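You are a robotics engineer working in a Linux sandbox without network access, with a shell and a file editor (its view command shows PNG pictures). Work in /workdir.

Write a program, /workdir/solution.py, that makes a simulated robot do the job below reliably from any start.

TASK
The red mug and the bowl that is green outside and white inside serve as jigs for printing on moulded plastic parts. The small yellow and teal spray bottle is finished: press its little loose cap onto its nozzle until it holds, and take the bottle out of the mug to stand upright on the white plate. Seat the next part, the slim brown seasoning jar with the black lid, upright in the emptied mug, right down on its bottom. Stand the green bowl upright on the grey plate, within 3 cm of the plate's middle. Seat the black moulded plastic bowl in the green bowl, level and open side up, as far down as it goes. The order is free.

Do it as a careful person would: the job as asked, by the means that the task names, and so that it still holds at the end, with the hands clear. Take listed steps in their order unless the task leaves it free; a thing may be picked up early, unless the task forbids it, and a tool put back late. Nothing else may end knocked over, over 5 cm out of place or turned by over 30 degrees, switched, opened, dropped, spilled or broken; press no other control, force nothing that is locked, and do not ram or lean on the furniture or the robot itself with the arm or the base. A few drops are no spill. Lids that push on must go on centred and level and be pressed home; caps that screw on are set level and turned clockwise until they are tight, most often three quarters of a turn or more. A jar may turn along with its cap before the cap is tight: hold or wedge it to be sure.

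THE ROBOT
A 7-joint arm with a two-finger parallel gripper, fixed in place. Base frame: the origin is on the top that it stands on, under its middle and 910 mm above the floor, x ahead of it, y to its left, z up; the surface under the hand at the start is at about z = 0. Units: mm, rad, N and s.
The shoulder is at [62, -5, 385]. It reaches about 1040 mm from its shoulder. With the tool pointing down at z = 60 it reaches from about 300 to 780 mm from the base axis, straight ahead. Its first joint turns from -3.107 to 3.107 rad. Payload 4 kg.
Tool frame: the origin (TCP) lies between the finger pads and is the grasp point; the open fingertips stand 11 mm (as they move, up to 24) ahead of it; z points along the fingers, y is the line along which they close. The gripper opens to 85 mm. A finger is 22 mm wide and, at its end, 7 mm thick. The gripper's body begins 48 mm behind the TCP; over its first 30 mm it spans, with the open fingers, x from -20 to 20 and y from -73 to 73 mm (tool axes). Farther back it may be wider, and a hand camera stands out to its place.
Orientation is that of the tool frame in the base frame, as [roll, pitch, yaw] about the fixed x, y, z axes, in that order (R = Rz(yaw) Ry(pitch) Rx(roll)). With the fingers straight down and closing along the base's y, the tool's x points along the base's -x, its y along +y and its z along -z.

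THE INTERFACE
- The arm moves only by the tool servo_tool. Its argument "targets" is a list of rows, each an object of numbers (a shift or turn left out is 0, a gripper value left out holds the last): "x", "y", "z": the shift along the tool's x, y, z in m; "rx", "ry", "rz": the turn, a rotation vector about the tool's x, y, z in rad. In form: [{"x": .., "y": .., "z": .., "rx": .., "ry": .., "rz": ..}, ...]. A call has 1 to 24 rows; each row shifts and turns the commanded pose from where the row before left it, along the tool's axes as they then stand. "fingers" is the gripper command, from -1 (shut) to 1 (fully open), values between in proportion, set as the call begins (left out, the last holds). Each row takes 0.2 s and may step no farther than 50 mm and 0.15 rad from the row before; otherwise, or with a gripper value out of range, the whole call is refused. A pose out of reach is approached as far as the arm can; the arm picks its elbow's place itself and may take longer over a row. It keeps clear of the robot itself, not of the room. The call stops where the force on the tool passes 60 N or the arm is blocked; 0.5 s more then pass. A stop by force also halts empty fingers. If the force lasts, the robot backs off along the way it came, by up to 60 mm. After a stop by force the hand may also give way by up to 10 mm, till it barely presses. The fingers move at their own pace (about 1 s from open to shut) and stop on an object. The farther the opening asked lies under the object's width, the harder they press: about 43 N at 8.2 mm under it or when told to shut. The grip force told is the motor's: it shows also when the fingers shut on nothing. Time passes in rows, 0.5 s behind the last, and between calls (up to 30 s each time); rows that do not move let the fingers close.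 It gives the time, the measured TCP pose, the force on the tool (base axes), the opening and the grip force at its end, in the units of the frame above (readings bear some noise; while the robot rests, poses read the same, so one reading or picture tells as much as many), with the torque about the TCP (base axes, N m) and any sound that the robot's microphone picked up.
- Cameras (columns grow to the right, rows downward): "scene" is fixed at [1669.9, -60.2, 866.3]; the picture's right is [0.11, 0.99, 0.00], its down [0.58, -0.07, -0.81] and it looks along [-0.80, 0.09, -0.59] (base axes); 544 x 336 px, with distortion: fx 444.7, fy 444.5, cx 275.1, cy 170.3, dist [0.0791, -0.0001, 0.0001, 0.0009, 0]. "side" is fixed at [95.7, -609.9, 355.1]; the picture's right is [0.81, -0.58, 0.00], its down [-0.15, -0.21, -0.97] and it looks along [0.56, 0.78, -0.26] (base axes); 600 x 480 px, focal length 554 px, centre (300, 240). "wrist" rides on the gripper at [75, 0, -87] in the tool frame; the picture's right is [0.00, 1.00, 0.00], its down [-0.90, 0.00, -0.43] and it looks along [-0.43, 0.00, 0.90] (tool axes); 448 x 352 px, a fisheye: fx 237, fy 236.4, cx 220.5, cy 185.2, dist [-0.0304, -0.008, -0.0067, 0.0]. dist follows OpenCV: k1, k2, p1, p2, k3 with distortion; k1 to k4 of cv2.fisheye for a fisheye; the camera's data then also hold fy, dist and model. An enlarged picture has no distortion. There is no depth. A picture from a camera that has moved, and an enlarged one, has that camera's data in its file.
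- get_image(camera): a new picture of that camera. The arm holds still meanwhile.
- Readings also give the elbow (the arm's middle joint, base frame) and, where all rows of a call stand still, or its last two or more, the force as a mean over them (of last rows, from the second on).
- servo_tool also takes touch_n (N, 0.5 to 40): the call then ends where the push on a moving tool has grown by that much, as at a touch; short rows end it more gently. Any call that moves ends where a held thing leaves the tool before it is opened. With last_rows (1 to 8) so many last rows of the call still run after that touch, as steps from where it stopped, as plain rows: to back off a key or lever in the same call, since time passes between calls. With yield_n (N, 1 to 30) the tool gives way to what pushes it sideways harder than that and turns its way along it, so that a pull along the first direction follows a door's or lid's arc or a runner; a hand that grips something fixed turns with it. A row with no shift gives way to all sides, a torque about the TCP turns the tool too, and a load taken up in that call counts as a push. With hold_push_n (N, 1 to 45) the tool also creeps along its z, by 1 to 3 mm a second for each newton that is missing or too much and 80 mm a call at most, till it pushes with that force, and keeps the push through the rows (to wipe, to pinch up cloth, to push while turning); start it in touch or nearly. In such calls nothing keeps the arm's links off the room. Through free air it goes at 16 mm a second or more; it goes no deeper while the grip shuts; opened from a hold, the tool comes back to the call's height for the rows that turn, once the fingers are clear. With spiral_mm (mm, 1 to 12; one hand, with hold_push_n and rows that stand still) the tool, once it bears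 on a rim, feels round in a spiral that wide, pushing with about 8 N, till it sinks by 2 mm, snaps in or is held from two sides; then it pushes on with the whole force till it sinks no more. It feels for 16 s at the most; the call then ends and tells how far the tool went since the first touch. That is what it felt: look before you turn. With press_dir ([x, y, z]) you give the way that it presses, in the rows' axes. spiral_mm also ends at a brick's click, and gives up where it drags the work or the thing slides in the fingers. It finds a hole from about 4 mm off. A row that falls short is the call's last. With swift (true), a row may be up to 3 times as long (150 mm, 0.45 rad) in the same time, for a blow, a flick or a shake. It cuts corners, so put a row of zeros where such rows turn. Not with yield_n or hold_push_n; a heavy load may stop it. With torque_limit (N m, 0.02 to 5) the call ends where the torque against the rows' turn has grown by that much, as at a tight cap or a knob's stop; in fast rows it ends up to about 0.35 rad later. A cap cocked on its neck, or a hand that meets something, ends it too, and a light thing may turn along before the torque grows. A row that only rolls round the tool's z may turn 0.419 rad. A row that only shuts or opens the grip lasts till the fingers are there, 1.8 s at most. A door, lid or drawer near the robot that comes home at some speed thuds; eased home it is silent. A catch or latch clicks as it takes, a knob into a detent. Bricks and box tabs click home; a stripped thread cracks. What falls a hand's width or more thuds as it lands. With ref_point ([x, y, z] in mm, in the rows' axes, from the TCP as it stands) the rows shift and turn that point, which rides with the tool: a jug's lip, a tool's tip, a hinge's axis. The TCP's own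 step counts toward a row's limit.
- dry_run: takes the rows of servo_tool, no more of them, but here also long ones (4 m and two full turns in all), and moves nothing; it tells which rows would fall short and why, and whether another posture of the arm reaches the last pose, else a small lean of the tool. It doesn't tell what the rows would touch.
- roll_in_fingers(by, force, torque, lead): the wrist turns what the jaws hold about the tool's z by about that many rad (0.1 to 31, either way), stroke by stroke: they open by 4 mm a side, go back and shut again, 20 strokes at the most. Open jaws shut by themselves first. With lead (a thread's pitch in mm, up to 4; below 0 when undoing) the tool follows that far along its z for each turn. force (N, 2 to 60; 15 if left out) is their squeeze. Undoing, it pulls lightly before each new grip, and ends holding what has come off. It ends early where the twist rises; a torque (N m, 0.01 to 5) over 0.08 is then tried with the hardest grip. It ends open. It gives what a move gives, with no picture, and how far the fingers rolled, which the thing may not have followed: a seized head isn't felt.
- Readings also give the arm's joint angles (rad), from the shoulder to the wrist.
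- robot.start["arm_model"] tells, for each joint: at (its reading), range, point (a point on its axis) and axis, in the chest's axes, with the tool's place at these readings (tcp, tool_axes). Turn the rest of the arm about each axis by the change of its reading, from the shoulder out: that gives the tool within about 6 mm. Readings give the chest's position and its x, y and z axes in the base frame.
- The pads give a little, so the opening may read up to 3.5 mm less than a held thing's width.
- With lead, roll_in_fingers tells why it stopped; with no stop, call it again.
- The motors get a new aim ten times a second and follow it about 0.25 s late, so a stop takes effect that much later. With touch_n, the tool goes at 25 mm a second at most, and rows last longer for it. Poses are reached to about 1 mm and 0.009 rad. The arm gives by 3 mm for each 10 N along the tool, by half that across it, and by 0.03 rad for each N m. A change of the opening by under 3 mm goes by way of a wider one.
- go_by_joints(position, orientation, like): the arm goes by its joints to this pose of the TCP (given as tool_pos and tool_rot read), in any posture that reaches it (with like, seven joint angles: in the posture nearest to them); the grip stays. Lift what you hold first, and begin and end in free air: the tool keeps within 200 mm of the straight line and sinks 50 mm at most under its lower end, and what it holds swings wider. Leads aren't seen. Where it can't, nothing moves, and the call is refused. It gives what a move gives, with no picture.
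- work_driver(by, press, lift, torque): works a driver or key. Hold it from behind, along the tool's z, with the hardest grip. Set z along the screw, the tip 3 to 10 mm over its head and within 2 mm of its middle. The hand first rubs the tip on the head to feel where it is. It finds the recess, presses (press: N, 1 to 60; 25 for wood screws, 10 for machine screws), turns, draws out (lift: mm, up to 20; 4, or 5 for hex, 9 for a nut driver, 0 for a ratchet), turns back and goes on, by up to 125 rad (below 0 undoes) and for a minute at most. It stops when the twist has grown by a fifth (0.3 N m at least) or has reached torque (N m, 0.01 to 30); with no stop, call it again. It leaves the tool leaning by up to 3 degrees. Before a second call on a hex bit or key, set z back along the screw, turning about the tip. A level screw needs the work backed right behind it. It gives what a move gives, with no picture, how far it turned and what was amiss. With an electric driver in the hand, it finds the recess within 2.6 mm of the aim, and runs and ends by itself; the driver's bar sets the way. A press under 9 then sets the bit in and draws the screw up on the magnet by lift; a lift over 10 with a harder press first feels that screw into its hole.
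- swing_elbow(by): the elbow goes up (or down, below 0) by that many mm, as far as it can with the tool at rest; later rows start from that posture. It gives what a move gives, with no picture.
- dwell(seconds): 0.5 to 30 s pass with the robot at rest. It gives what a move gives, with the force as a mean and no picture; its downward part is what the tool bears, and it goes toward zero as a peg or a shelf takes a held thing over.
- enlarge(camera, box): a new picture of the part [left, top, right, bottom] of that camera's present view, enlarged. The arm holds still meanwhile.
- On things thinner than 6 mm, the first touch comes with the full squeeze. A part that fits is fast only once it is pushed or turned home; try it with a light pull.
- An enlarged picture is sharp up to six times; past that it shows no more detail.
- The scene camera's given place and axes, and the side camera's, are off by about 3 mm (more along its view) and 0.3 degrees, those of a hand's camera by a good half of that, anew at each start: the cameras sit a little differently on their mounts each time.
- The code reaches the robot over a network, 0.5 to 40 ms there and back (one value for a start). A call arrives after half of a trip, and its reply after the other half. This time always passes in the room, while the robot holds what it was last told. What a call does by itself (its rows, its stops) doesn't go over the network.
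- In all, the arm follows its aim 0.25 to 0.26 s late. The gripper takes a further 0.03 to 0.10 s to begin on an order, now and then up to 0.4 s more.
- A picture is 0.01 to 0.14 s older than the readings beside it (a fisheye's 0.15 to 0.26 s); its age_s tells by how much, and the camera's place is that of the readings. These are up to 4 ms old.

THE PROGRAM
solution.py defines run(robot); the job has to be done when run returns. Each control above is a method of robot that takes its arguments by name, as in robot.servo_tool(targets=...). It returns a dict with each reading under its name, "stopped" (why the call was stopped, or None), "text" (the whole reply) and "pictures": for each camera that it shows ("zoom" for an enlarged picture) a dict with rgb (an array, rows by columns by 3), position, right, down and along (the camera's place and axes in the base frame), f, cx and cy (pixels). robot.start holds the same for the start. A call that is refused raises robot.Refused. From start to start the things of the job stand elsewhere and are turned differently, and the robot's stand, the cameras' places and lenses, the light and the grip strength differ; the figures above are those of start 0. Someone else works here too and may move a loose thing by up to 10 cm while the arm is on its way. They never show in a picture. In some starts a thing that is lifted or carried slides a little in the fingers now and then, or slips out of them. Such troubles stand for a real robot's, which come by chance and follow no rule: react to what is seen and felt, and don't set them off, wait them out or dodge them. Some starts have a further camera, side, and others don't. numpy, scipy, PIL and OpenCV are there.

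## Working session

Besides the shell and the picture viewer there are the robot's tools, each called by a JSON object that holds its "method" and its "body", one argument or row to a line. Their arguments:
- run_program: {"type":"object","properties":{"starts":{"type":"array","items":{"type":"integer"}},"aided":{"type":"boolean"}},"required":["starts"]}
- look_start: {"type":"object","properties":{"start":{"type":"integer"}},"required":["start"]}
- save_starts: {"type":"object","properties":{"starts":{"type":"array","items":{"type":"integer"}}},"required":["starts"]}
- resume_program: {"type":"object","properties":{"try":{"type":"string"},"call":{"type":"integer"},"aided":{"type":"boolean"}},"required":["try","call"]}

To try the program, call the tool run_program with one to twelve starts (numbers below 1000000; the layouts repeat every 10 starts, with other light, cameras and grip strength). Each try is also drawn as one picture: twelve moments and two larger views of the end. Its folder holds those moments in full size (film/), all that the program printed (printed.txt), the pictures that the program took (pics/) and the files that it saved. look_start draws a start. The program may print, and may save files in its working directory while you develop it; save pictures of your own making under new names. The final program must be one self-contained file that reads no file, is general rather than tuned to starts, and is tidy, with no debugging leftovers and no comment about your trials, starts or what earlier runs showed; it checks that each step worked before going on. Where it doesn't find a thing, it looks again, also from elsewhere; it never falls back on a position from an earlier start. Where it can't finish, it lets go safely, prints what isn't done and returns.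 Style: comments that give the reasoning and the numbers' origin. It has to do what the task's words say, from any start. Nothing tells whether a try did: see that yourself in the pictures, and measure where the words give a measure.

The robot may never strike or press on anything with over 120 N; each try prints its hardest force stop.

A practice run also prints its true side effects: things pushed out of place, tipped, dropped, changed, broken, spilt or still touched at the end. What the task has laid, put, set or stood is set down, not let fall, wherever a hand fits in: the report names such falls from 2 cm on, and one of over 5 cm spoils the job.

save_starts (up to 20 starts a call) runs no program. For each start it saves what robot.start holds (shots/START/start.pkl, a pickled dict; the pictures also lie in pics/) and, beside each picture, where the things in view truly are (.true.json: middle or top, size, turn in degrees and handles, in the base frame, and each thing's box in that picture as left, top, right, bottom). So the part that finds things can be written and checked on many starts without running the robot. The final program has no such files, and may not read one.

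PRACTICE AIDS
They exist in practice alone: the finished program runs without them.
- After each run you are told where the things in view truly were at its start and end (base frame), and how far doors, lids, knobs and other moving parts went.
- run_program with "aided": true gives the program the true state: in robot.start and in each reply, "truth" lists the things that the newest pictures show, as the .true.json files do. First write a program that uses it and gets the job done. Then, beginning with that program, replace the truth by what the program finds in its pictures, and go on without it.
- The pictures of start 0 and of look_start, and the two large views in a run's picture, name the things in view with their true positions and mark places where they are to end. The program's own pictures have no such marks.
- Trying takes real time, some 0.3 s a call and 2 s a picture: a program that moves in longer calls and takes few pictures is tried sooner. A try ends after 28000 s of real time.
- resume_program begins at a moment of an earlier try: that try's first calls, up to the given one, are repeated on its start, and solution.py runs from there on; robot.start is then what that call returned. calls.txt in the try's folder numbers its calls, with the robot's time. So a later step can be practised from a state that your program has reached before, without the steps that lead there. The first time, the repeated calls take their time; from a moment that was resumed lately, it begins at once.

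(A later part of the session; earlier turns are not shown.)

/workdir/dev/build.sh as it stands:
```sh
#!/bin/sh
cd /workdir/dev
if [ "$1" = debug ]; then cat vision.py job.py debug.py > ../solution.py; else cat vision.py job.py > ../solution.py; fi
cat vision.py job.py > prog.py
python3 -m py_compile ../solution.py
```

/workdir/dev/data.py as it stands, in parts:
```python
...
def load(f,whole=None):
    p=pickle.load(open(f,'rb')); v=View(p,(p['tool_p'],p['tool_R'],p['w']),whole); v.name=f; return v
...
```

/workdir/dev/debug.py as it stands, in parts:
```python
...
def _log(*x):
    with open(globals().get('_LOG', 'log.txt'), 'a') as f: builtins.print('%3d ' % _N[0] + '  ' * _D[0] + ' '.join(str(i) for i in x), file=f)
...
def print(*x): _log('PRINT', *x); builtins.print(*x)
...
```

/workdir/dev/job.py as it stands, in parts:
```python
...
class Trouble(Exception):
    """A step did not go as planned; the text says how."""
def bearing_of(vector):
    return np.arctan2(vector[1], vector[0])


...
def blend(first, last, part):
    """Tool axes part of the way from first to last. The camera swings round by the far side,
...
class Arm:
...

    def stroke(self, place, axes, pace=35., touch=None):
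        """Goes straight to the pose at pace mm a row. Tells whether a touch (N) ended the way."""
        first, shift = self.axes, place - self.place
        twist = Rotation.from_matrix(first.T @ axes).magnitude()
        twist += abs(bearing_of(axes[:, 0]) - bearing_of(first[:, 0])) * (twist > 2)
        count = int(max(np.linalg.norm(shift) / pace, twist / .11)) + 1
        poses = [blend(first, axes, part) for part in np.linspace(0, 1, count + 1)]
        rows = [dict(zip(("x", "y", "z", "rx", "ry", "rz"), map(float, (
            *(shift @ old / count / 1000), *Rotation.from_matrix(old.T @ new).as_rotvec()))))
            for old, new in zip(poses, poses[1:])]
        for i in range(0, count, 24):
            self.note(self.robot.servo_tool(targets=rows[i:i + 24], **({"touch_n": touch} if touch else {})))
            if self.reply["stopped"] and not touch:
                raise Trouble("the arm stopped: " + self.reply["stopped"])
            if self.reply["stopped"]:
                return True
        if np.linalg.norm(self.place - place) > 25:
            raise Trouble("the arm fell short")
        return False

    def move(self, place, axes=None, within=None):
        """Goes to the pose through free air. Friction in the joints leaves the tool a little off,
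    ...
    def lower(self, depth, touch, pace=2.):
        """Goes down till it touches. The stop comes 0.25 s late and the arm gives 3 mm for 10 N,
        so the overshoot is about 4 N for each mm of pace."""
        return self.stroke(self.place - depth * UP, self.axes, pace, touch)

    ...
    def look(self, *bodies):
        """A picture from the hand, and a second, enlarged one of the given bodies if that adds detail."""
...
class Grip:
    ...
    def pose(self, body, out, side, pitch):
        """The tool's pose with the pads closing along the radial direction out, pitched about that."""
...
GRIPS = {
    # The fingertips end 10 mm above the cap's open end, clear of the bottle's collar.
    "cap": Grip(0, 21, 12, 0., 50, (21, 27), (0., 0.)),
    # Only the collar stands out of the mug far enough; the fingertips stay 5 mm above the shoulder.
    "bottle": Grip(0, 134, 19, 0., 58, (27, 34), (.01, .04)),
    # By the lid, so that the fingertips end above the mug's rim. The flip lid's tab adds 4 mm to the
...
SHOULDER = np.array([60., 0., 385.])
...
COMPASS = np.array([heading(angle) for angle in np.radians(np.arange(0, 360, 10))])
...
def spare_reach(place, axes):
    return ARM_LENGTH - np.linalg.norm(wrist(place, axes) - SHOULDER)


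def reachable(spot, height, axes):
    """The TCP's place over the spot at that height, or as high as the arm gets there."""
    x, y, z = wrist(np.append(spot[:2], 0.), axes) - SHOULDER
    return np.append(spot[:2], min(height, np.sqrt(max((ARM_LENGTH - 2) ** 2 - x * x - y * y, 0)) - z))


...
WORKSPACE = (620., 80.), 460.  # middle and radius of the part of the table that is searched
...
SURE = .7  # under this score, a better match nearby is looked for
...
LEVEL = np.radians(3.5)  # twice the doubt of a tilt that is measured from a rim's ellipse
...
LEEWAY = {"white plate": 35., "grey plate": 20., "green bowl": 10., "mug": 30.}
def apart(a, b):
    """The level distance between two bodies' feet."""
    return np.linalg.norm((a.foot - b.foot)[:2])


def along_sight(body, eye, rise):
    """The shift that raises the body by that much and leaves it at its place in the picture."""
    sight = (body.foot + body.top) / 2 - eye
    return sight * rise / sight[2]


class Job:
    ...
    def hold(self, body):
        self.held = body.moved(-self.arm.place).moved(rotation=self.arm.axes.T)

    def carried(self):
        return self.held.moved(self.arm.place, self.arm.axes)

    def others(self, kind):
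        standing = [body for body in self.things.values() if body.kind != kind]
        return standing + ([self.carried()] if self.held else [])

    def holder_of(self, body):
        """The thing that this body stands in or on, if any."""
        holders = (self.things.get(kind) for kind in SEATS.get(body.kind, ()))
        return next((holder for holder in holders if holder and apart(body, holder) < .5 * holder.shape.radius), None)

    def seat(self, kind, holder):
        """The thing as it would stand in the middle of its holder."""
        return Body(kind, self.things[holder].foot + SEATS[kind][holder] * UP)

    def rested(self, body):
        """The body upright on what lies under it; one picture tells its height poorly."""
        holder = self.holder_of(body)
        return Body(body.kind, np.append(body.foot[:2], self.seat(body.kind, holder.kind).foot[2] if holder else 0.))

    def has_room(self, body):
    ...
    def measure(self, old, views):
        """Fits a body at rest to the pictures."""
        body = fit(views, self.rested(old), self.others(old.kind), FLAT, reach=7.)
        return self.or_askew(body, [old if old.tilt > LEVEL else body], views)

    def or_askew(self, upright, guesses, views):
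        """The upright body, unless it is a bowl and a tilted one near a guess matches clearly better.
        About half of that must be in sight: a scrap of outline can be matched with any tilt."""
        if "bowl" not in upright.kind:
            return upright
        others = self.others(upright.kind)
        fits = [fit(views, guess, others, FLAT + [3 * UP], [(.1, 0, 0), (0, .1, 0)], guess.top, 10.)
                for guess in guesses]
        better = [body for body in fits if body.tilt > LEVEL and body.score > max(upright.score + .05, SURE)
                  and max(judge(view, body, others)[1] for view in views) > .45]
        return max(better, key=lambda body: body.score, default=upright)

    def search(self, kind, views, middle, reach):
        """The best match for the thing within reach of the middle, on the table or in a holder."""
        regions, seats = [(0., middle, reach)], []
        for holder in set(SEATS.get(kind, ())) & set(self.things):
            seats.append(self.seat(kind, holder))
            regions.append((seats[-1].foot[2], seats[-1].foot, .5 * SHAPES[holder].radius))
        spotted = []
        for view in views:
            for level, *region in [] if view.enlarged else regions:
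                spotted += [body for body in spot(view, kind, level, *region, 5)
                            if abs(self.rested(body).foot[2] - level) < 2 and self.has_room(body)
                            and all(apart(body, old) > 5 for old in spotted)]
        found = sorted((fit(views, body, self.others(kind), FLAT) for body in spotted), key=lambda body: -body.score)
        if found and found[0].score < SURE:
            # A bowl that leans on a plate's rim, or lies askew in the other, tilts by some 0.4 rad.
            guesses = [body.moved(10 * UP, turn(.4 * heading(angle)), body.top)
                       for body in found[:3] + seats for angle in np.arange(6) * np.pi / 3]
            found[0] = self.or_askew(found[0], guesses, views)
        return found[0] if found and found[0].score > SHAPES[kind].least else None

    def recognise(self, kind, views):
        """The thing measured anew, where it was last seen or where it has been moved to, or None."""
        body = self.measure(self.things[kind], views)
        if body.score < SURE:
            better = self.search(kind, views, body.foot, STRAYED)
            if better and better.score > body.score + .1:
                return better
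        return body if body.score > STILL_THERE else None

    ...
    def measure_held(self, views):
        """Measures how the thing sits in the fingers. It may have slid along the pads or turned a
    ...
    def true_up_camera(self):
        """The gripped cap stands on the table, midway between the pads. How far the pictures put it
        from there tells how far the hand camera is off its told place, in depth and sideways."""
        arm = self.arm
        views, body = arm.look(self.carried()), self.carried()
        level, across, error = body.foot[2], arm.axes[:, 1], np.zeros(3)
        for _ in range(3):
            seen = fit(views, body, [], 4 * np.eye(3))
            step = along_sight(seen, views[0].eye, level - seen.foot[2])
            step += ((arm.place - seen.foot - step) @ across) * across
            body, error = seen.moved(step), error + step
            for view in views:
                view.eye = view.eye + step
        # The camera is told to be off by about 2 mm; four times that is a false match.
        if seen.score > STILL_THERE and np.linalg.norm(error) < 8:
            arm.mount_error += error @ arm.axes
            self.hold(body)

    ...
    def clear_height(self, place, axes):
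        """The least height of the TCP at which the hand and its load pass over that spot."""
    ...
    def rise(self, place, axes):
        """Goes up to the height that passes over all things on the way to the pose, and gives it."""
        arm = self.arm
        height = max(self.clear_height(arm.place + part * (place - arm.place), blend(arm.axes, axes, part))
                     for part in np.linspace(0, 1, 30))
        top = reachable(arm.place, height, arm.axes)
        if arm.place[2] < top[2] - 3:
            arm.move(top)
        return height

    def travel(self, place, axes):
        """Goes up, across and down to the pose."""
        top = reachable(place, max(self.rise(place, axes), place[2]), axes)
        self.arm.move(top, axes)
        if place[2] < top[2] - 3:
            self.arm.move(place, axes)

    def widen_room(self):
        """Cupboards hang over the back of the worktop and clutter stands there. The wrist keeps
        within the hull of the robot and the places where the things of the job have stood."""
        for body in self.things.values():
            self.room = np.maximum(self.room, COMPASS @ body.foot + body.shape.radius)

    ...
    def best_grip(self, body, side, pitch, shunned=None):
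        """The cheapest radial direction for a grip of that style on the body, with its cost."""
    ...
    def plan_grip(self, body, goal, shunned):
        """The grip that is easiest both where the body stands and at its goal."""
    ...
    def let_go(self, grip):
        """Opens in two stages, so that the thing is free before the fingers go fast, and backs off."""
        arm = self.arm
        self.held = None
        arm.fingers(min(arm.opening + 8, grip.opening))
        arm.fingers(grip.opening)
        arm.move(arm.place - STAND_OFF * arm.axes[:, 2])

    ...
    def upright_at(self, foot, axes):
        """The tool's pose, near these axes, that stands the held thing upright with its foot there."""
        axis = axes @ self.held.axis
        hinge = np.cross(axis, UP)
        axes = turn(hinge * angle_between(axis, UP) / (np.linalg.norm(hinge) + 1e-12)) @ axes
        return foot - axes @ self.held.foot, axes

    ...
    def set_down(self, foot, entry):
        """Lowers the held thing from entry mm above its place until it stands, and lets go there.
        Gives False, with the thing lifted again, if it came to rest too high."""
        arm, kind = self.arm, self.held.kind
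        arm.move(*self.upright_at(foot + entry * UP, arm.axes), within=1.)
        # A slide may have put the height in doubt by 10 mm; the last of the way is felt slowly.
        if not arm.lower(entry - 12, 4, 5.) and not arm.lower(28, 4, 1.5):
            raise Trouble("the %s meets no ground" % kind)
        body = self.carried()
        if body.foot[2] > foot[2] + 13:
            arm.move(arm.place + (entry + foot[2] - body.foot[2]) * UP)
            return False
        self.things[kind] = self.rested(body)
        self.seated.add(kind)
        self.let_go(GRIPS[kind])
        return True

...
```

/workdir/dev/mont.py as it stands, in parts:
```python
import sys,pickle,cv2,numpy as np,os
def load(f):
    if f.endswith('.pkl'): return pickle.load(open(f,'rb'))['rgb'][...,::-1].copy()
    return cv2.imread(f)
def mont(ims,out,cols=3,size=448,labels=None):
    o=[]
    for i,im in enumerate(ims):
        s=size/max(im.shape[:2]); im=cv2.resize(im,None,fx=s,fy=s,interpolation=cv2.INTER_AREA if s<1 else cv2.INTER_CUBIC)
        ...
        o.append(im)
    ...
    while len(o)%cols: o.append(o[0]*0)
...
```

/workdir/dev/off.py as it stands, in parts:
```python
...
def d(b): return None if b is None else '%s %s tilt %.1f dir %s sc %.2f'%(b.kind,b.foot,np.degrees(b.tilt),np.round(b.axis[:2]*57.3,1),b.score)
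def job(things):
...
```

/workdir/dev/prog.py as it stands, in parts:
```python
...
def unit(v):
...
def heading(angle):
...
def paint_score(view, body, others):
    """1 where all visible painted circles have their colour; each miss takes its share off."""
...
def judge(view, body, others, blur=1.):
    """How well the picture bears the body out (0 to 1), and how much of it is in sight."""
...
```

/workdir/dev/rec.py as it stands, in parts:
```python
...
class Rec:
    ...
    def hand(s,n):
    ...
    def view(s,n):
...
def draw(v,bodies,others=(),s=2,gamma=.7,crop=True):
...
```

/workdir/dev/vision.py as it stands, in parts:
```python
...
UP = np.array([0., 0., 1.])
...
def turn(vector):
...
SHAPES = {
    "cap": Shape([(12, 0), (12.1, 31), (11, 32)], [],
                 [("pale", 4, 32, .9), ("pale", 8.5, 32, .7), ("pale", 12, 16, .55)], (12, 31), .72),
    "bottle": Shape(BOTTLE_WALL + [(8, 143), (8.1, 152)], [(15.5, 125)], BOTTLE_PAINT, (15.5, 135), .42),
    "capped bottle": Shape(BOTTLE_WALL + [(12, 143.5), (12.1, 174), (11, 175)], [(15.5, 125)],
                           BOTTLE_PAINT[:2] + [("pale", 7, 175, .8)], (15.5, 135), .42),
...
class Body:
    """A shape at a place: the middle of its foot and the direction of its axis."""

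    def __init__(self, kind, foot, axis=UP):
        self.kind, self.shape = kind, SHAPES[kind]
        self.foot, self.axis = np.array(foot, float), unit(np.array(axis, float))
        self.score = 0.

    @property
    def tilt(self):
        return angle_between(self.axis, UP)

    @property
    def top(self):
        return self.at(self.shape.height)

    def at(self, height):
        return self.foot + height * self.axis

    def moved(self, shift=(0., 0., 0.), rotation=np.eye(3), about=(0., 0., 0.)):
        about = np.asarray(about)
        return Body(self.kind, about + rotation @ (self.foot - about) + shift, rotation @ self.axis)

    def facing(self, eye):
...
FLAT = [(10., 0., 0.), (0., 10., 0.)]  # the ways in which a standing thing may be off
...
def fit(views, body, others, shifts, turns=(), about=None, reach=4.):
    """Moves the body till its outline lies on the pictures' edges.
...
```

```bash
cd /workdir/dev; python3 - <<'EOF'
import re
s=open('vision.py').read()
s=s.replace('''    @property
    def top(self):
        return self.at(self.shape.height)
''','''    @property
    def middle(self):
        return self.at(self.shape.height / 2)

    @property
    def top(self):
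        return self.at(self.shape.height)
''')
open('vision.py','w').write(s)
s=open('job.py').read()
s=s.replace('''    """The level distance between two bodies' feet."""
    return np.linalg.norm((a.foot - b.foot)[:2])
''','''    """The level distance between two bodies' middles."""
    return np.linalg.norm((a.middle - b.middle)[:2])
''')
s=s.replace("sight = (body.foot + body.top) / 2 - eye","sight = body.middle - eye")
s=s.replace('''        return Body(body.kind, np.append(body.foot[:2], self.seat(body.kind, holder.kind).foot[2] if holder else 0.))
''','''        level = self.seat(body.kind, holder.kind).foot[2] if holder else 0.
        return Body(body.kind, np.append(body.middle[:2], level))
''')
old=s[s.index("        found = sorted((fit(views, body, self.others(kind), FLAT)"):s.index("    def recognise(")]
new='''        found = sorted((fit(views, body, self.others(kind), FLAT) for body in spotted), key=lambda body: -body.score)
        best = found[0] if found else Body(kind, np.append(middle[:2], 0.))
        if best.score < SURE:
            # A bowl that leans on a plate's rim tilts by some 0.4 rad, one askew in the other by up to twice that.
            slants = [(body, .4) for body in found[:3] + seats] + [(seat, .75) for seat in seats]
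            guesses = [body.moved(10 * UP, turn(slant * way), body.top) for body, slant in slants for way in COMPASS[::6]]
            best = self.or_askew(best, guesses, views)
        return best if best.score > SHAPES[kind].least else None

'''
s=s.replace(old,new)
open('job.py','w').write(s)
EOF
./build.sh debug; cat > a4.py <<'EOF'
from rec import *
import off,time
r=Rec('030_start207')
j=off.job({'grey plate':(840,9,0),'green bowl':(842.8,8.3,6),'mug':(680,-20,0),'white plate':(442,39,0)})
for ns in ((105,108),(105,108,111,114,117)):
    V=[r.view(n) for n in ns]; t=time.time()
    b=j.search('black bowl',V,*WORKSPACE); print(off.d(b), b and b.middle, time.time()-t)
if b:
    j.things['black bowl']=b
    print(off.d(j.recognise('green bowl',V)), off.d(j.measure(j.things['green bowl'],V)), j.holder_of(b))
    j.room=COMPASS@SHOULDER+200; j.things['jar']=Body('jar',(536,233,0)); j.things['x']=Body('green bowl',(430,260,0)); j.widen_room(); del j.things['x']
    st=j.plan_grip(b,j.seat('black bowl','green bowl'),None); print(st, GRIPS['black bowl'].pose(b,*st))
EOF
python3 a4.py; cd ..; grep -n -B14 "fell short" runs/030_start213/log.txt | head -20 | cut -c1-180;  grep -n -B14 "fell short" runs/028_start216/log.txt | head -20 | cut -c1-180
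```

```text
black bowl [820.3  30.8  53.5] tilt 42.5 dir [ 29.8 -24.7] sc 0.72 [835.5  18.2  75. ] 2.5013256072998047
None None 8.139145374298096
209-158   measure_held -> <black bowl [862.8 -79.2  37.1] tilt 0.6 sc 0.00 ERR [0.7 0.1 2.6] ttilt 1> hs 0.92 inhand [ 0.5 51.2 84.7] axis [-1. 19.]
210-159   . servo 1 {'fingers': -0.69} [804.5 -29.   99.2] F [-0.1, 0.2, 0.6] T [-0.05, -0.01, 0.01] w 12.5  
211-160   . servo 1 {'fingers': -0.29} [804.5 -28.9  99.2] F [0.6, 0.6, 0.9] T [0.01, 0.01, -0.05] w 30.2  
212-161   . servo 2  [790.  -14.8 155.4] F [0.0, 0.2, -1.4] T [-0.05, 0.03, 0.0] w 30.2  
213-164     measure <black bowl [862.8 -78.7  34.5] tilt 0.0 sc 0.00 ERR [0.8 0.3 0. ] ttilt 0> -> <black bowl [864.1 -79.3  34.5] tilt 0.0 sc 0.93 ERR [ 2.1 -0.3  0. ] ttilt 0>
214-164   recognise 'black bowl' -> <black bowl [864.1 -79.3  34.5] tilt 0.0 sc 0.93 ERR [ 2.1 -0.3  0. ] ttilt 0>
215-164   inspect 'black bowl'
216-167       measure <black bowl [862.8 -78.7  34.5] tilt 0.0 sc 0.00 ERR [0.8 0.3 0. ] ttilt 0> -> <black bowl [864.3 -79.3  34.5] tilt 0.0 sc 0.93 ERR [ 2.3 -0.3  0. ] ttilt 0>
217-167     recognise 'black bowl' -> <black bowl [864.3 -79.3  34.5] tilt 0.0 sc 0.93 ERR [ 2.3 -0.3  0. ] ttilt 0>
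218-167 pick <black bowl [715.3 258.4   0. ] tilt 0.0 sc 0.89 ERR [-146.7  337.4  -34.5] ttilt 0>
219-167   plan_grip <black bowl [864.3 -79.3  34.5] tilt 0.0 sc 0.93 ERR [ 2.3 -0.3  0. ] ttilt 0> <black bowl [715.3 258.4   0. ] tilt 0.0 sc 0.89 ERR [-146.7  337.4  -34.5] ttilt
220-167   approach 'black bowl'
221-168     . servo 2  [789.3 -15.4 215.4] F [0.2, 0.3, -0.4] T [-0.05, -0.04, -0.05] w 30.2  
222-169     . servo 19  [784.7 -57.3 214.7] F [-0.2, -0.5, 0.6] T [0.03, 0.03, 0.02] w 30.2  
223:169   approach RAISES Trouble('the arm fell short')
224:169 pick RAISES Trouble('the arm fell short')
225:169 PRINT Trouble: the arm fell short
182-132     plan_grip <black bowl [892.3  -2.4  36.5] tilt 5.7 sc 0.86 ERR [-2.1 -0.5  0.8] ttilt 6> <black bowl [890.2   3.1  34.5] tilt 0.0 sc 0.00 ERR [-3.8  2.1 -1. ] ttilt 6> 
183-132     approach 'black bowl'
184-133       . servo 2  [811.4  63.3 215.4] F [0.0, -0.2, 1.6] T [-0.05, 0.0, 0.03] w 29.9  
185-134       . servo 24  [812.6  65.6 214.9] F [-0.2, 0.0, -0.7] T [-0.01, 0.02, 0.0] w 29.9  
186-135       . servo 24  [810.8  66.1 214.6] F [0.2, 0.4, 0.3] T [0.0, 0.0, 0.01] w 29.9  
187-136       . servo 6  [809.1  65.6 214. ] F [-0.1, -0.2, -0.5] T [-0.02, -0.03, 0.01] w 29.9  
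188-137       . servo 1 {'fingers': -0.29} [809.1  65.6 213.9] F [0.4, 0.8, -0.2] T [0.01, -0.01, -0.01] w 29.9  
189-139         measure <mug [730.8 -21.8   0. ] tilt 0.0 sc 0.80 ERR [ 0.8 -2.3 -0.5] ttilt 0> -> <mug [730.  -23.2   0. ] tilt 0.0 sc 0.82 ERR [ 0.  -3.7 -0.5] ttilt 0>
190-139       recognise 'mug' -> <mug [730.  -23.2   0. ] tilt 0.0 sc 0.82 ERR [ 0.  -3.7 -0.5] ttilt 0>
191-139         measure <bottle [732.  -21.3   7. ] tilt 0.0 sc 0.66 ERR [ 2.  -1.3  0. ] ttilt 0> -> <bottle [730.3 -22.5   7. ] tilt 0.0 sc 0.78 ERR [ 0.3 -2.5  0. ] ttilt 0>
192-139       recognise 'bottle' -> <bottle [730.3 -22.5   7. ] tilt 0.0 sc 0.78 ERR [ 0.3 -2.5  0. ] ttilt 0>
193-139         measure <black bowl [892.3  -2.4  36.5] tilt 5.7 sc 0.86 ERR [-2.1 -0.5  0.8] ttilt 6> -> <black bowl [894.4  -1.5  34.5] tilt 0.0 sc 0.81 ERR [ 0.4 -2.5 -1. ] ttil
194-139       recognise 'black bowl' -> <black bowl [894.4  -1.5  34.5] tilt 0.0 sc 0.81 ERR [ 0.4 -2.5 -1. ] ttilt 6>
195-140       . servo 17  [808.   65.5 211.3] F [-0.2, 0.0, -0.3] T [0.0, 0.02, -0.02] w 29.9  
196:140     approach RAISES Trouble('the arm fell short')
197:140   pick RAISES Trouble('the arm fell short')
198:140 transfer RAISES Trouble('the arm fell short')
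199:140 PRINT Trouble: the arm fell short
```

```bash
cd /workdir/dev; cat > a5.py <<'EOF'
from rec import *
np.set_printoptions(precision=2)
for run,ns in (('028_start216',(133,134,135,136,140)),('030_start213',(168,169,170,171))):
    r=Rec(run)
    for n in ns:
        name,kw,rep=r.r[n]
        p,A,_=r.hand(n)
        T=kw.get('targets',[])
        print(run,n,name,len(T),p,'bear %.2f'%bearing_of(A[:,0]),'z',A[:,2],'q',rep.get('joint angles'),'spare %.0f'%spare_reach(p,A),rep['stopped'], T and np.array(list(T[0].values())).round(3))
        if n in (134,169): print(rep['text'][:700])
print(r.r[0][2]['arm_model'])
EOF
python3 a5.py
```

```text
028_start216 133 servo_tool 2 [811.4  63.3 215.4] bear -2.10 z [ 0.25 -0.27 -0.93] q [0.347, 1.154, 0.513, 0.637, -0.164, 1.194, -2.206] spare 35 None [ 0.   -0.01 -0.02  0.    0.    0.  ]
028_start216 134 servo_tool 24 [812.6  65.6 214.9] bear -1.04 z [ 0.11  0.   -0.99] q [0.093, 1.361, 0.25, 0.038, -0.241, 1.634, -1.121] spare 0 None [-0.   -0.   -0.   -0.01 -0.02 -0.05]
t: 203.8
tool_pos: [812.6, 65.6, 214.9]
tool_rot: [-3.047, -0.054, -1.04]
ft_force: [-0.2, 0.0, -0.7]
torque: [-0.01, 0.02, 0.0]
gripper_width: 29.9
grasp_force: 0.0
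joint angles: [0.093, 1.361, 0.25, 0.038, -0.241, 1.634, -1.121]
elbow: [469.1, 32.6, 469.1]
out of reach, approached as far as the arm can: row 20 (row 20: joint 4 at its end (1 is at the shoulder); short by 2.0 mm and 0.052 rad)
joints allow a turn about the tool's z of: [1.92, -4.014]
chest position: [0.1, 0.1, 384.8]
chest axes: [[1.0, 0.0, 0.0], [0.0, 1.0, 0.0], [0.0, 0.0, 1.0]]
028_start216 135 servo_tool 24 [810.8  66.1 214.6] bear -0.98 z [ 0.1   0.01 -0.99] q [0.096, 1.342, 0.244, 0.086, -0.239, 1.611, -1.058] spare 0 None [-0.   -0.    0.   -0.01 -0.   -0.06]
028_start216 136 servo_tool 6 [809.1  65.6 214. ] bear -0.88 z [ 0.1  -0.04 -0.99] q [0.115, 1.363, 0.353, 0.038, -0.297, 1.648, -0.974] spare 0 None [ 0.   -0.   -0.   -0.02  0.01 -0.05]
028_start216 140 servo_tool 17 [808.   65.5 211.3] bear -0.83 z [ 0.09 -0.04 -0.99] q [0.11, 1.372, 0.349, 0.021, -0.298, 1.658, -0.927] spare -0 None [ 0.   -0.    0.01 -0.02 -0.01 -0.1 ]
030_start213 168 servo_tool 2 [789.3 -15.4 215.4] bear 0.87 z [ 0.24 -0.23 -0.94] q [0.059, 1.023, -0.066, 0.864, 0.358, 1.052, 0.639] spare 67 None [-0.    0.01 -0.03  0.    0.    0.  ]
030_start213 169 servo_tool 19 [784.7 -57.3 214.7] bear 0.17 z [ 0.01 -0.1  -0.99] q [-0.038, 1.365, -0.03, 0.042, 0.131, 1.719, 0.223] spare 0 None [-0.01  0.    0.    0.04 -0.03  0.1 ]
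t: 191.4
tool_pos: [784.7, -57.3, 214.7]
tool_rot: [3.04, 0.007, 0.171]
ft_force: [-0.2, -0.5, 0.6]
torque: [0.03, 0.03, 0.02]
gripper_width: 30.2
grasp_force: 0.1
joint angles: [-0.038, 1.365, -0.03, 0.042, 0.131, 1.719, 0.223]
elbow: [471.2, -21.3, 470.5]
out of reach, approached as far as the arm can: row 8 (row 8: joint 4 at its end (1 is at the shoulder); short by 6.0 mm and 0.105 rad)
joints allow a turn about the tool's z of: [3.142, -2.793]
chest position: [-0.0, 0.2, 384.9]
chest axes: [[1.0, 0.0, 0.0], [0.0, 1.0, 0.0], [0.0, 0.0, 1.0]]
030_start213 170 servo_tool 1 [784.5 -57.4 214.3] bear 0.17 z [ 0.01 -0.1  -0.99] q [-0.038, 1.353, -0.033, 0.07, 0.134, 1.703, 0.222] spare 0 None [ 0.  0. -0.  0.  0.  0.]
030_start213 171 servo_tool 6 [700.4 101.6 301.8] bear 0.15 z [ 0.34  0.05 -0.94] q [0.101, 0.656, -0.098, 1.332, 0.093, 0.81, -0.073] spare 154 None [-0.01 -0.03 -0.02  0.02  0.06  0.01]
{'at': [2.25357, -0.79796, 1.4214, 1.68512, 0.78767, 1.59593, 2.2719], 'range': [[-3.05433, 3.05433], [-2.19911, 2.19911], [-3.05433, 3.05433], [0.03491, 2.53073], [-3.05433, 3.05433], [-2.04204, 2.04204], [-3.05433, 3.05433]], 'point': [[60.0, 0.0, -128.3], [64.2, 3.4, 0.0], [164.2, -109.4, 146.9], [255.7, -223.5, 298.3], [386.7, -61.6, 308.3], [455.0, 19.4, 311.0], [455.0, 19.6, 143.6]], 'axis': [[0.0, 0.0, 1.0], [-0.7758, -0.631, 0.0], [-0.4517, 0.5555, -0.6981], [-0.551, 0.4417, 0.708], [-0.6455, -0.7633, -0.0262], [-0.7636, 0.6457, -0.0006], [-0.0012, -0.0004, 1.0]], 'slides': [False, False, False, False, False, False, False], 'tcp': [455.2, 19.6, 1.5], 'tool_axes': [[-1.0, 0.001, -0.0012], [0.001, 1.0, 0.0004], [0.0012, 0.0004, -1.0]]}
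```

```bash
cd /workdir/dev; cat > a6.py <<'EOF'
import pickle,glob,re
for f in sorted(glob.glob('/workdir/runs/0[12]*/rec.pkl')+glob.glob('/workdir/runs/030*/rec.pkl')):
    run=f.split('/')[-2]
    if run[:3] not in('013','020','022','028','029','030'): continue
    r=pickle.load(open(f,'rb'))
    o=[(n,len(x[1].get('targets',[])),re.findall(r'short by ([\d.]+) mm and ([\d.]+)',x[2]['text'])) for n,x in enumerate(r) if 'out of reach' in x[2].get('text','')]
    if o: print(run,o[:6])
EOF
python3 a6.py; cat > a7.py <<'EOF'
from rec import *
import off,time
r=Rec('030_start207')
O=[Body(k,v) for k,v in {'grey plate':(840,9,0),'green bowl':(845,9,6),'mug':(680,-20,0)}.items()]
V=[r.view(n) for n in (105,108,111,114,117)]
ax=unit(np.array([.77*np.sin(.68),-.64*np.sin(.68),np.cos(.68)]))
b=Body('black bowl',np.array([834,19,80])-29.5*ax,ax)
for sh in (3,8):
  f=fit(V,b,O,FLAT+[sh*UP],[(.1,0,0),(0,.1,0)],b.top,6.)
  print(off.d(f),f.middle,[np.round(judge(v,f,O),2).tolist() for v in V],[round(paint_score(v,f,O),2) for v in V])
ims=[cv2.resize(draw(v,[f],O,s=3),(520,520)) for v in (V[0],V[2],V[3])]
cv2.imwrite('sheet.png',np.hstack(ims))
EOF
python3 a7.py
```

```text
020_start99 [(132, 24, [('3.0', '0.052')])]
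022_start116 [(237, 4, [('8.0', '0.0')])]
028_start216 [(134, 24, [('2.0', '0.052')]), (135, 24, [('2.0', '0.052')]), (136, 6, [('2.0', '0.052')]), (140, 17, [('3.0', '0.052')])]
030_start213 [(169, 19, [('6.0', '0.105')])]
black bowl [819.2  30.6  56.3] tilt 41.7 dir [ 29.1 -24.6] sc 0.66 [834.   18.1  78.1] [[0.71, 0.77], [0.67, 0.28], [0.56, 0.7], [0.68, 0.71], [0.0, 0.0]] [1.0, 1.0, 1.0, 1.0, 1.0]
black bowl [819.3  30.5  56.2] tilt 41.7 dir [ 29.1 -24.6] sc 0.66 [834.1  18.1  77.9] [[0.71, 0.77], [0.67, 0.28], [0.57, 0.7], [0.68, 0.71], [0.0, 0.0]] [1.0, 1.0, 1.0, 1.0, 1.0]
```

View /workdir/dev/sheet.png

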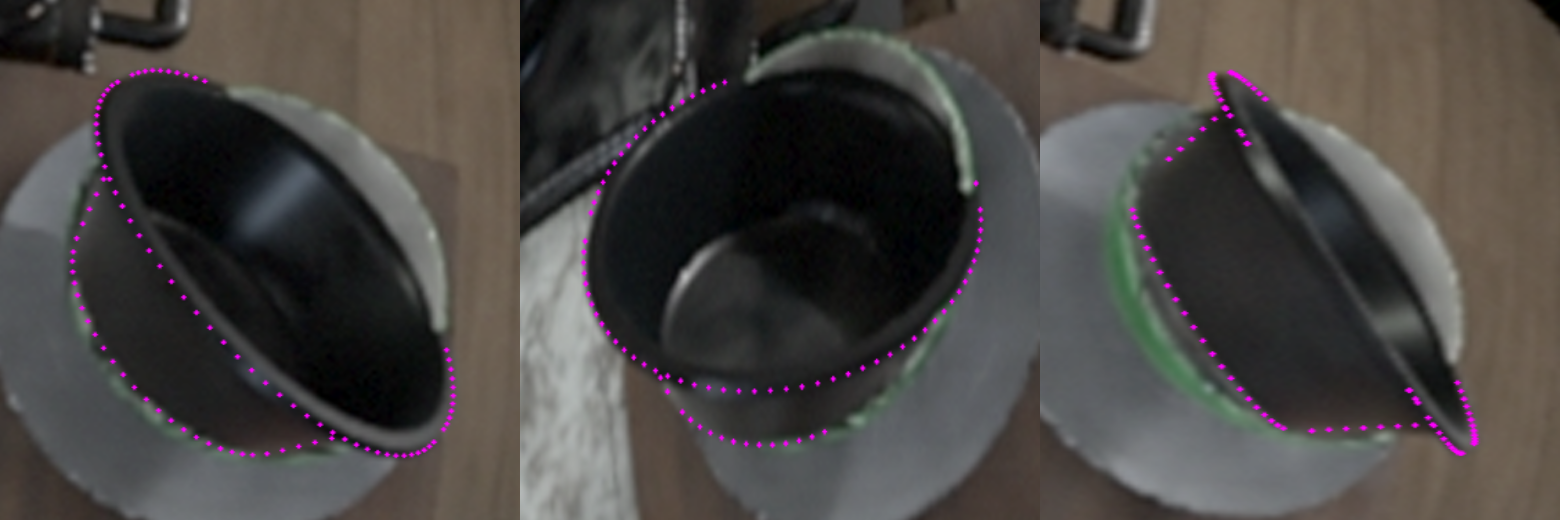

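```bash
cd /workdir/dev; python3 - <<'EOF'
s=open('job.py').read()
def rep(a,b):
    global s
    assert s.count(a)==1,(s.count(a),a)
    s=s.replace(a,b)
rep('''        better = [body for body in fits if body.tilt > LEVEL and body.score > max(upright.score + .05, SURE)
''','''        least = max(upright.score + .05, upright.shape.least)
        better = [body for body in fits if body.tilt > LEVEL and body.score > least
''')
rep('''            guesses = [body.moved(10 * UP, turn(slant * way), body.top) for body, slant in slants for way in COMPASS[::6]]
''','''            guesses = [body.moved(10 * UP, turn(slant * way), body.top)
                       for body, slant in slants for way in COMPASS[::6]]
''')
rep('''    def stroke(self, place, axes, pace=35., touch=None):''','''    def way(self, place, axes):
        """Poses along the straight way to the given one."""
        return [(self.place + part * (place - self.place), blend(self.axes, axes, part))
                for part in np.linspace(0, 1, 30)]

    def stroke(self, place, axes, pace=35., touch=None):''')
rep('''        height = max(self.clear_height(arm.place + part * (place - arm.place), blend(arm.axes, axes, part))
                     for part in np.linspace(0, 1, 30))
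''','''        height = max(self.clear_height(*pose) for pose in arm.way(place, axes))
''')
rep('''        top = reachable(place, max(self.rise(place, axes), place[2]), axes)
        self.arm.move(top, axes)
        if place[2] < top[2] - 3:
            self.arm.move(place, axes)
''','''        arm = self.arm
        top = reachable(place, max(self.rise(place, axes), place[2]), axes)
        # Far out the hand owes its reach to its lean, and has to draw in to swing round.
        lack = -min(spare_reach(*pose) for pose in arm.way(top, axes))
        if lack > 2:
            inward = 1.5 * lack * heading(bearing_of(SHOULDER - place))
            for stop in ((arm.place + inward, arm.axes), (top + inward, axes), (top, axes)):
                top = reachable(stop[0], max(self.rise(*stop), stop[0][2]), stop[1])
                arm.move(top, stop[1])
        else:
            arm.move(top, axes)
        if place[2] < top[2] - 3:
            arm.move(place, axes)
''')
rep('''        self.things[kind] = self.rested(body)
        self.seated.add(kind)
''','''        if kind == "black bowl":
            # The green bowl keeps this one at the slant at which it is let go, so a late slide is made up for.
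            self.measure_held(arm.look(body))
            if self.carried().tilt > LEVEL:
                arm.move(arm.place + 15 * UP)
                arm.move(*self.upright_at(foot + 12 * UP, arm.axes), within=1.)
                arm.lower(28, 4, 1.5)
        self.things[kind] = self.rested(self.carried())
        self.seated.add(kind)
''')
open('job.py','w').write(s)
EOF
./build.sh debug; python3 a4.py
```

```text
black bowl [820.3  30.8  53.5] tilt 42.5 dir [ 29.8 -24.7] sc 0.72 [835.5  18.2  75. ] 4.372637748718262
black bowl [819.5  30.6  55.8] tilt 42.0 dir [ 29.3 -24.7] sc 0.66 [834.5  18.1  77.5] 14.802361965179443
green bowl [845.    7.6   6. ] tilt 0.0 dir [0. 0.] sc 0.63 green bowl [845.    7.6   6. ] tilt 0.0 dir [0. 0.] sc 0.63 <prog.Body object at 0x7facf77020d0>Traceback (most recent call last):
  File "/workdir/dev/a4.py", line 12, in <module>
    st=j.plan_grip(b,j.seat('black bowl','green bowl'),None); print(st, GRIPS['black bowl'].pose(b,*st))
  File "/workdir/dev/prog.py", line 946, in plan_grip
    raise Trouble("the hand cannot get at the %s" % body.kind)
prog.Trouble: the hand cannot get at the black bowl
```

```bash
cd /workdir/dev; cat > a8.py <<'EOF'
from rec import *
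import off
for gx,gy in ((845,9),(790,-60),(890,0)):
 for d in range(0,360,45):
  j=off.job({'grey plate':(gx,gy,0),'green bowl':(gx,gy,6),'mug':(gx-160,-20,0),'white plate':(gx-400,39,0),'jar':(gx-160,-20,7)})
  j.room=COMPASS@SHOULDER+200; j.things['x']=Body('green bowl',(430,260,0)); j.things['y']=Body('green bowl',(gx-140,260,0)); j.widen_room(); del j.things['x'],j.things['y']
  b=j.seat('black bowl','green bowl'); b=b.moved(10*UP,turn(.7*heading(np.radians(d))),b.top); j.things['black bowl']=b
  out=[]
  for pitch in (0,.2,-.2,.4,-.4,.6,-.6,.8,-.8,1.,-1.):
    for side in (-1,1):
      c,o=j.best_grip(b,side,pitch)
      if c<100: out.append((round(c),pitch,side,round(float(o@b.axis/np.sin(b.tilt)),1),round(j.best_grip(j.seat('black bowl','green bowl'),side,pitch)[0])))
  print(gx,d,'high side',(-unit(b.axis*[1,1,0]))[:2],sorted(out,key=lambda x:abs(x[1]))[:3])
EOF
python3 a8.py
```

```text
845 0 high side [-0.  1.] [(9, 0, -1, -0.9, 4), (8, 0.2, -1, -1.0, 4), (23, 0.2, 1, -0.6, 5)]
845 45 high side [-0.7  0.7] [(14, 0.6, -1, -1.0, 6), (39, 0.6, 1, -0.3, 13), (46, -0.6, -1, -0.3, 130)]
845 90 high side [-1.  0.] [(29, 0.8, -1, -0.6, 6), (29, 0.8, 1, -0.6, 108), (11, 1.0, -1, -0.8, 6)]
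845 135 high side [-0.7 -0.7] [(29, 0.6, -1, -0.1, 6), (6, 0.6, 1, -1.0, 13), (38, -0.6, 1, -0.1, 126)]
845 180 high side [-0. -1.] [(23, 0, -1, -0.6, 4), (9, 0, 1, -0.9, 15), (23, 0.2, -1, -0.6, 4)]
845 225 high side [ 0.7 -0.7] [(64, 0, -1, 0.9, 4), (12, 0, 1, -0.9, 15), (55, 0.2, -1, 0.8, 4)]
845 270 high side [ 1. -0.] [(18, 0, -1, -0.8, 4), (21, 0, 1, -0.9, 15), (17, 0.2, -1, -0.9, 4)]
845 315 high side [0.7 0.7] [(12, 0, -1, -1.0, 4), (12, 0.2, -1, -1.0, 4), (13, -0.2, -1, -0.8, 5)]
790 0 high side [-0.  1.] [(8, 0, -1, -0.9, 5), (8, 0.2, -1, -1.0, 5), (21, 0.2, 1, -0.6, 3)]
790 45 high side [-0.7  0.7] [(25, 0.4, 1, -0.6, 5), (30, -0.4, -1, -0.6, 23), (7, 0.6, -1, -1.0, 7)]
790 90 high side [-1.  0.] [(26, 0.6, -1, -0.8, 7), (24, 0.6, 1, -0.9, 5), (36, -0.6, -1, -0.9, 124)]
790 135 high side [-0.7 -0.7] [(26, 0.2, -1, -0.6, 5), (16, 0.2, 1, -1.0, 3), (26, -0.2, -1, -0.9, 11)]
790 180 high side [-0. -1.] [(29, 0, -1, -0.6, 5), (8, 0, 1, -1.0, 3), (25, 0.2, -1, -0.6, 5)]
790 225 high side [ 0.7 -0.7] [(31, 0, -1, -1.0, 5), (12, 0, 1, -1.0, 3), (41, 0.2, -1, 0.3, 5)]
790 270 high side [ 1. -0.] [(15, 0, -1, -1.0, 5), (16, 0, 1, -1.0, 3), (15, 0.2, -1, -1.0, 5)]
790 315 high side [0.7 0.7] [(11, 0, -1, -1.0, 5), (46, 0, 1, -1.0, 3), (12, 0.2, -1, -1.0, 5)]
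890 0 high side [-0.  1.] [(11, 0.2, -1, -0.9, 3), (28, 0.2, 1, -0.5, 5), (20, -0.2, -1, -0.5, 24)]
890 45 high side [-0.7  0.7] [(18, 0.8, -1, -0.9, 6), (40, 0.8, 1, 0.1, 28), (50, -0.8, -1, 0.1, 145)]
890 90 high side [-1.  0.] [(21, 1.0, -1, -0.6, 7), (21, 1.0, 1, -0.6, 29)]
890 135 high side [-0.7 -0.7] [(31, 0.8, -1, 0.1, 6), (6, 0.8, 1, -1.0, 28), (41, -0.8, 1, 0.1, 130)]
890 180 high side [-0. -1.] [(24, 0, -1, -0.6, 6), (13, 0, 1, -0.6, 17), (29, 0.2, -1, -0.5, 3)]
890 225 high side [ 0.7 -0.7] [(70, 0, -1, 1.0, 6), (14, 0, 1, -0.8, 17), (63, 0.2, -1, 0.9, 3)]
890 270 high side [ 1. -0.] [(24, 0, -1, -0.5, 6), (21, 0.2, -1, -0.6, 3), (35, -0.2, -1, 0.0, 24)]
890 315 high side [0.7 0.7] [(14, 0, -1, -0.8, 6), (12, 0.2, -1, -1.0, 3), (18, -0.2, -1, -0.6, 24)]
```

```bash
cd /workdir/dev; cat > e11.py <<'EOF'


_run0 = run
def run(robot):
    h = int(robot.start['pictures']['wrist']['rgb'].sum()); rng = np.random.default_rng(h)
    done = set()
    def once(k):
        if k in done: return False
        done.add(k); _log('PRINT FAULT', k); return True
    down = Job.set_down
    LEEWAY['grey plate'] = 45.
    def d(s, foot, entry):
        k = s.held.kind; a = s.arm
        if k == 'green bowl' and once('off'):
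            return down(s, foot + 27 * heading(rng.uniform(0, 6.3)), entry)
        if k == 'black bowl' and foot[2] > 20:
            if once('tilt'):
                b = s.carried(); s.hold(b.moved(rotation=turn(.1 * heading(rng.uniform(0, 6.3))), about=a.place + 16.5 * a.axes[:, 2]))
                r = down(s, foot, entry); LEEWAY['grey plate'] = 20.
                return r
            if once('drop'):
                a.move(*s.upright_at(foot + 58 * UP + rng.uniform(15, 35) * heading(rng.uniform(0, 6.3)), a.axes)); s.let_go(GRIPS[k]); raise Trouble('x')
        return down(s, foot, entry)
    Job.set_down = d
    try: _run0(robot)
    finally: Job.set_down = down
EOF
cat vision.py job.py debug.py e11.py > ../solution.py; python3 -m py_compile ../solution.py; cat ev.sh fin.py
```

```text
#!/bin/sh
# ev.sh NNN : events per run
for d in /workdir/runs/$1*; do
  echo "== $(basename $d) pokes $(grep -c "'touch_n': 3}" $d/log.txt) snap $(grep -c 'snap' $d/log.txt) thud $(grep -c thud $d/log.txt) $(grep -o 'mount \[[^]]*\]' $d/log.txt | head -1) $(grep -o 'END cpu [0-9]*' $d/log.txt)"
  grep '!!!\|PRINT\|approach -> False\|set_down -> False\|Traceback' $d/log.txt | grep -v "MOVED throat spray bottle.* 8[2-4].0\] .* \(8[6-9]\|9[0-9]\).0\]\|MOVED throat spray bottle.* \(8[6-9]\|9[0-9]\).0\] .* 8[2-4].0\]" | sed 's/  */ /g; s/\.0//g' | cut -c1-150
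done
import sys,glob,re,pickle,numpy as np
sys.path.insert(0,'/workdir/dev')
from rec import *
for d in sorted(glob.glob('/workdir/runs/%s*'%sys.argv[1])):
    T=Rec(d).truth(10**6); c=lambda k:np.array(T[TN[k]]['centre']); t=lambda k:T[TN[k]]['tilt']
    mug=c('mug')-18.5*heading(np.radians(T['mug']['yaw']))
    f=lambda k,b:'%s d%.0f z%.0f t%d'%(k[:5],np.linalg.norm((c(k)-b)[:2]),c(k)[2],t(k))
    print(d[-11:],f('cap',c('bottle')),'|',f('bottle',c('white plate')),'|',f('jar',mug),'|',f('green bowl',c('grey plate')),'|',f('black bowl',c('green bowl')))
```

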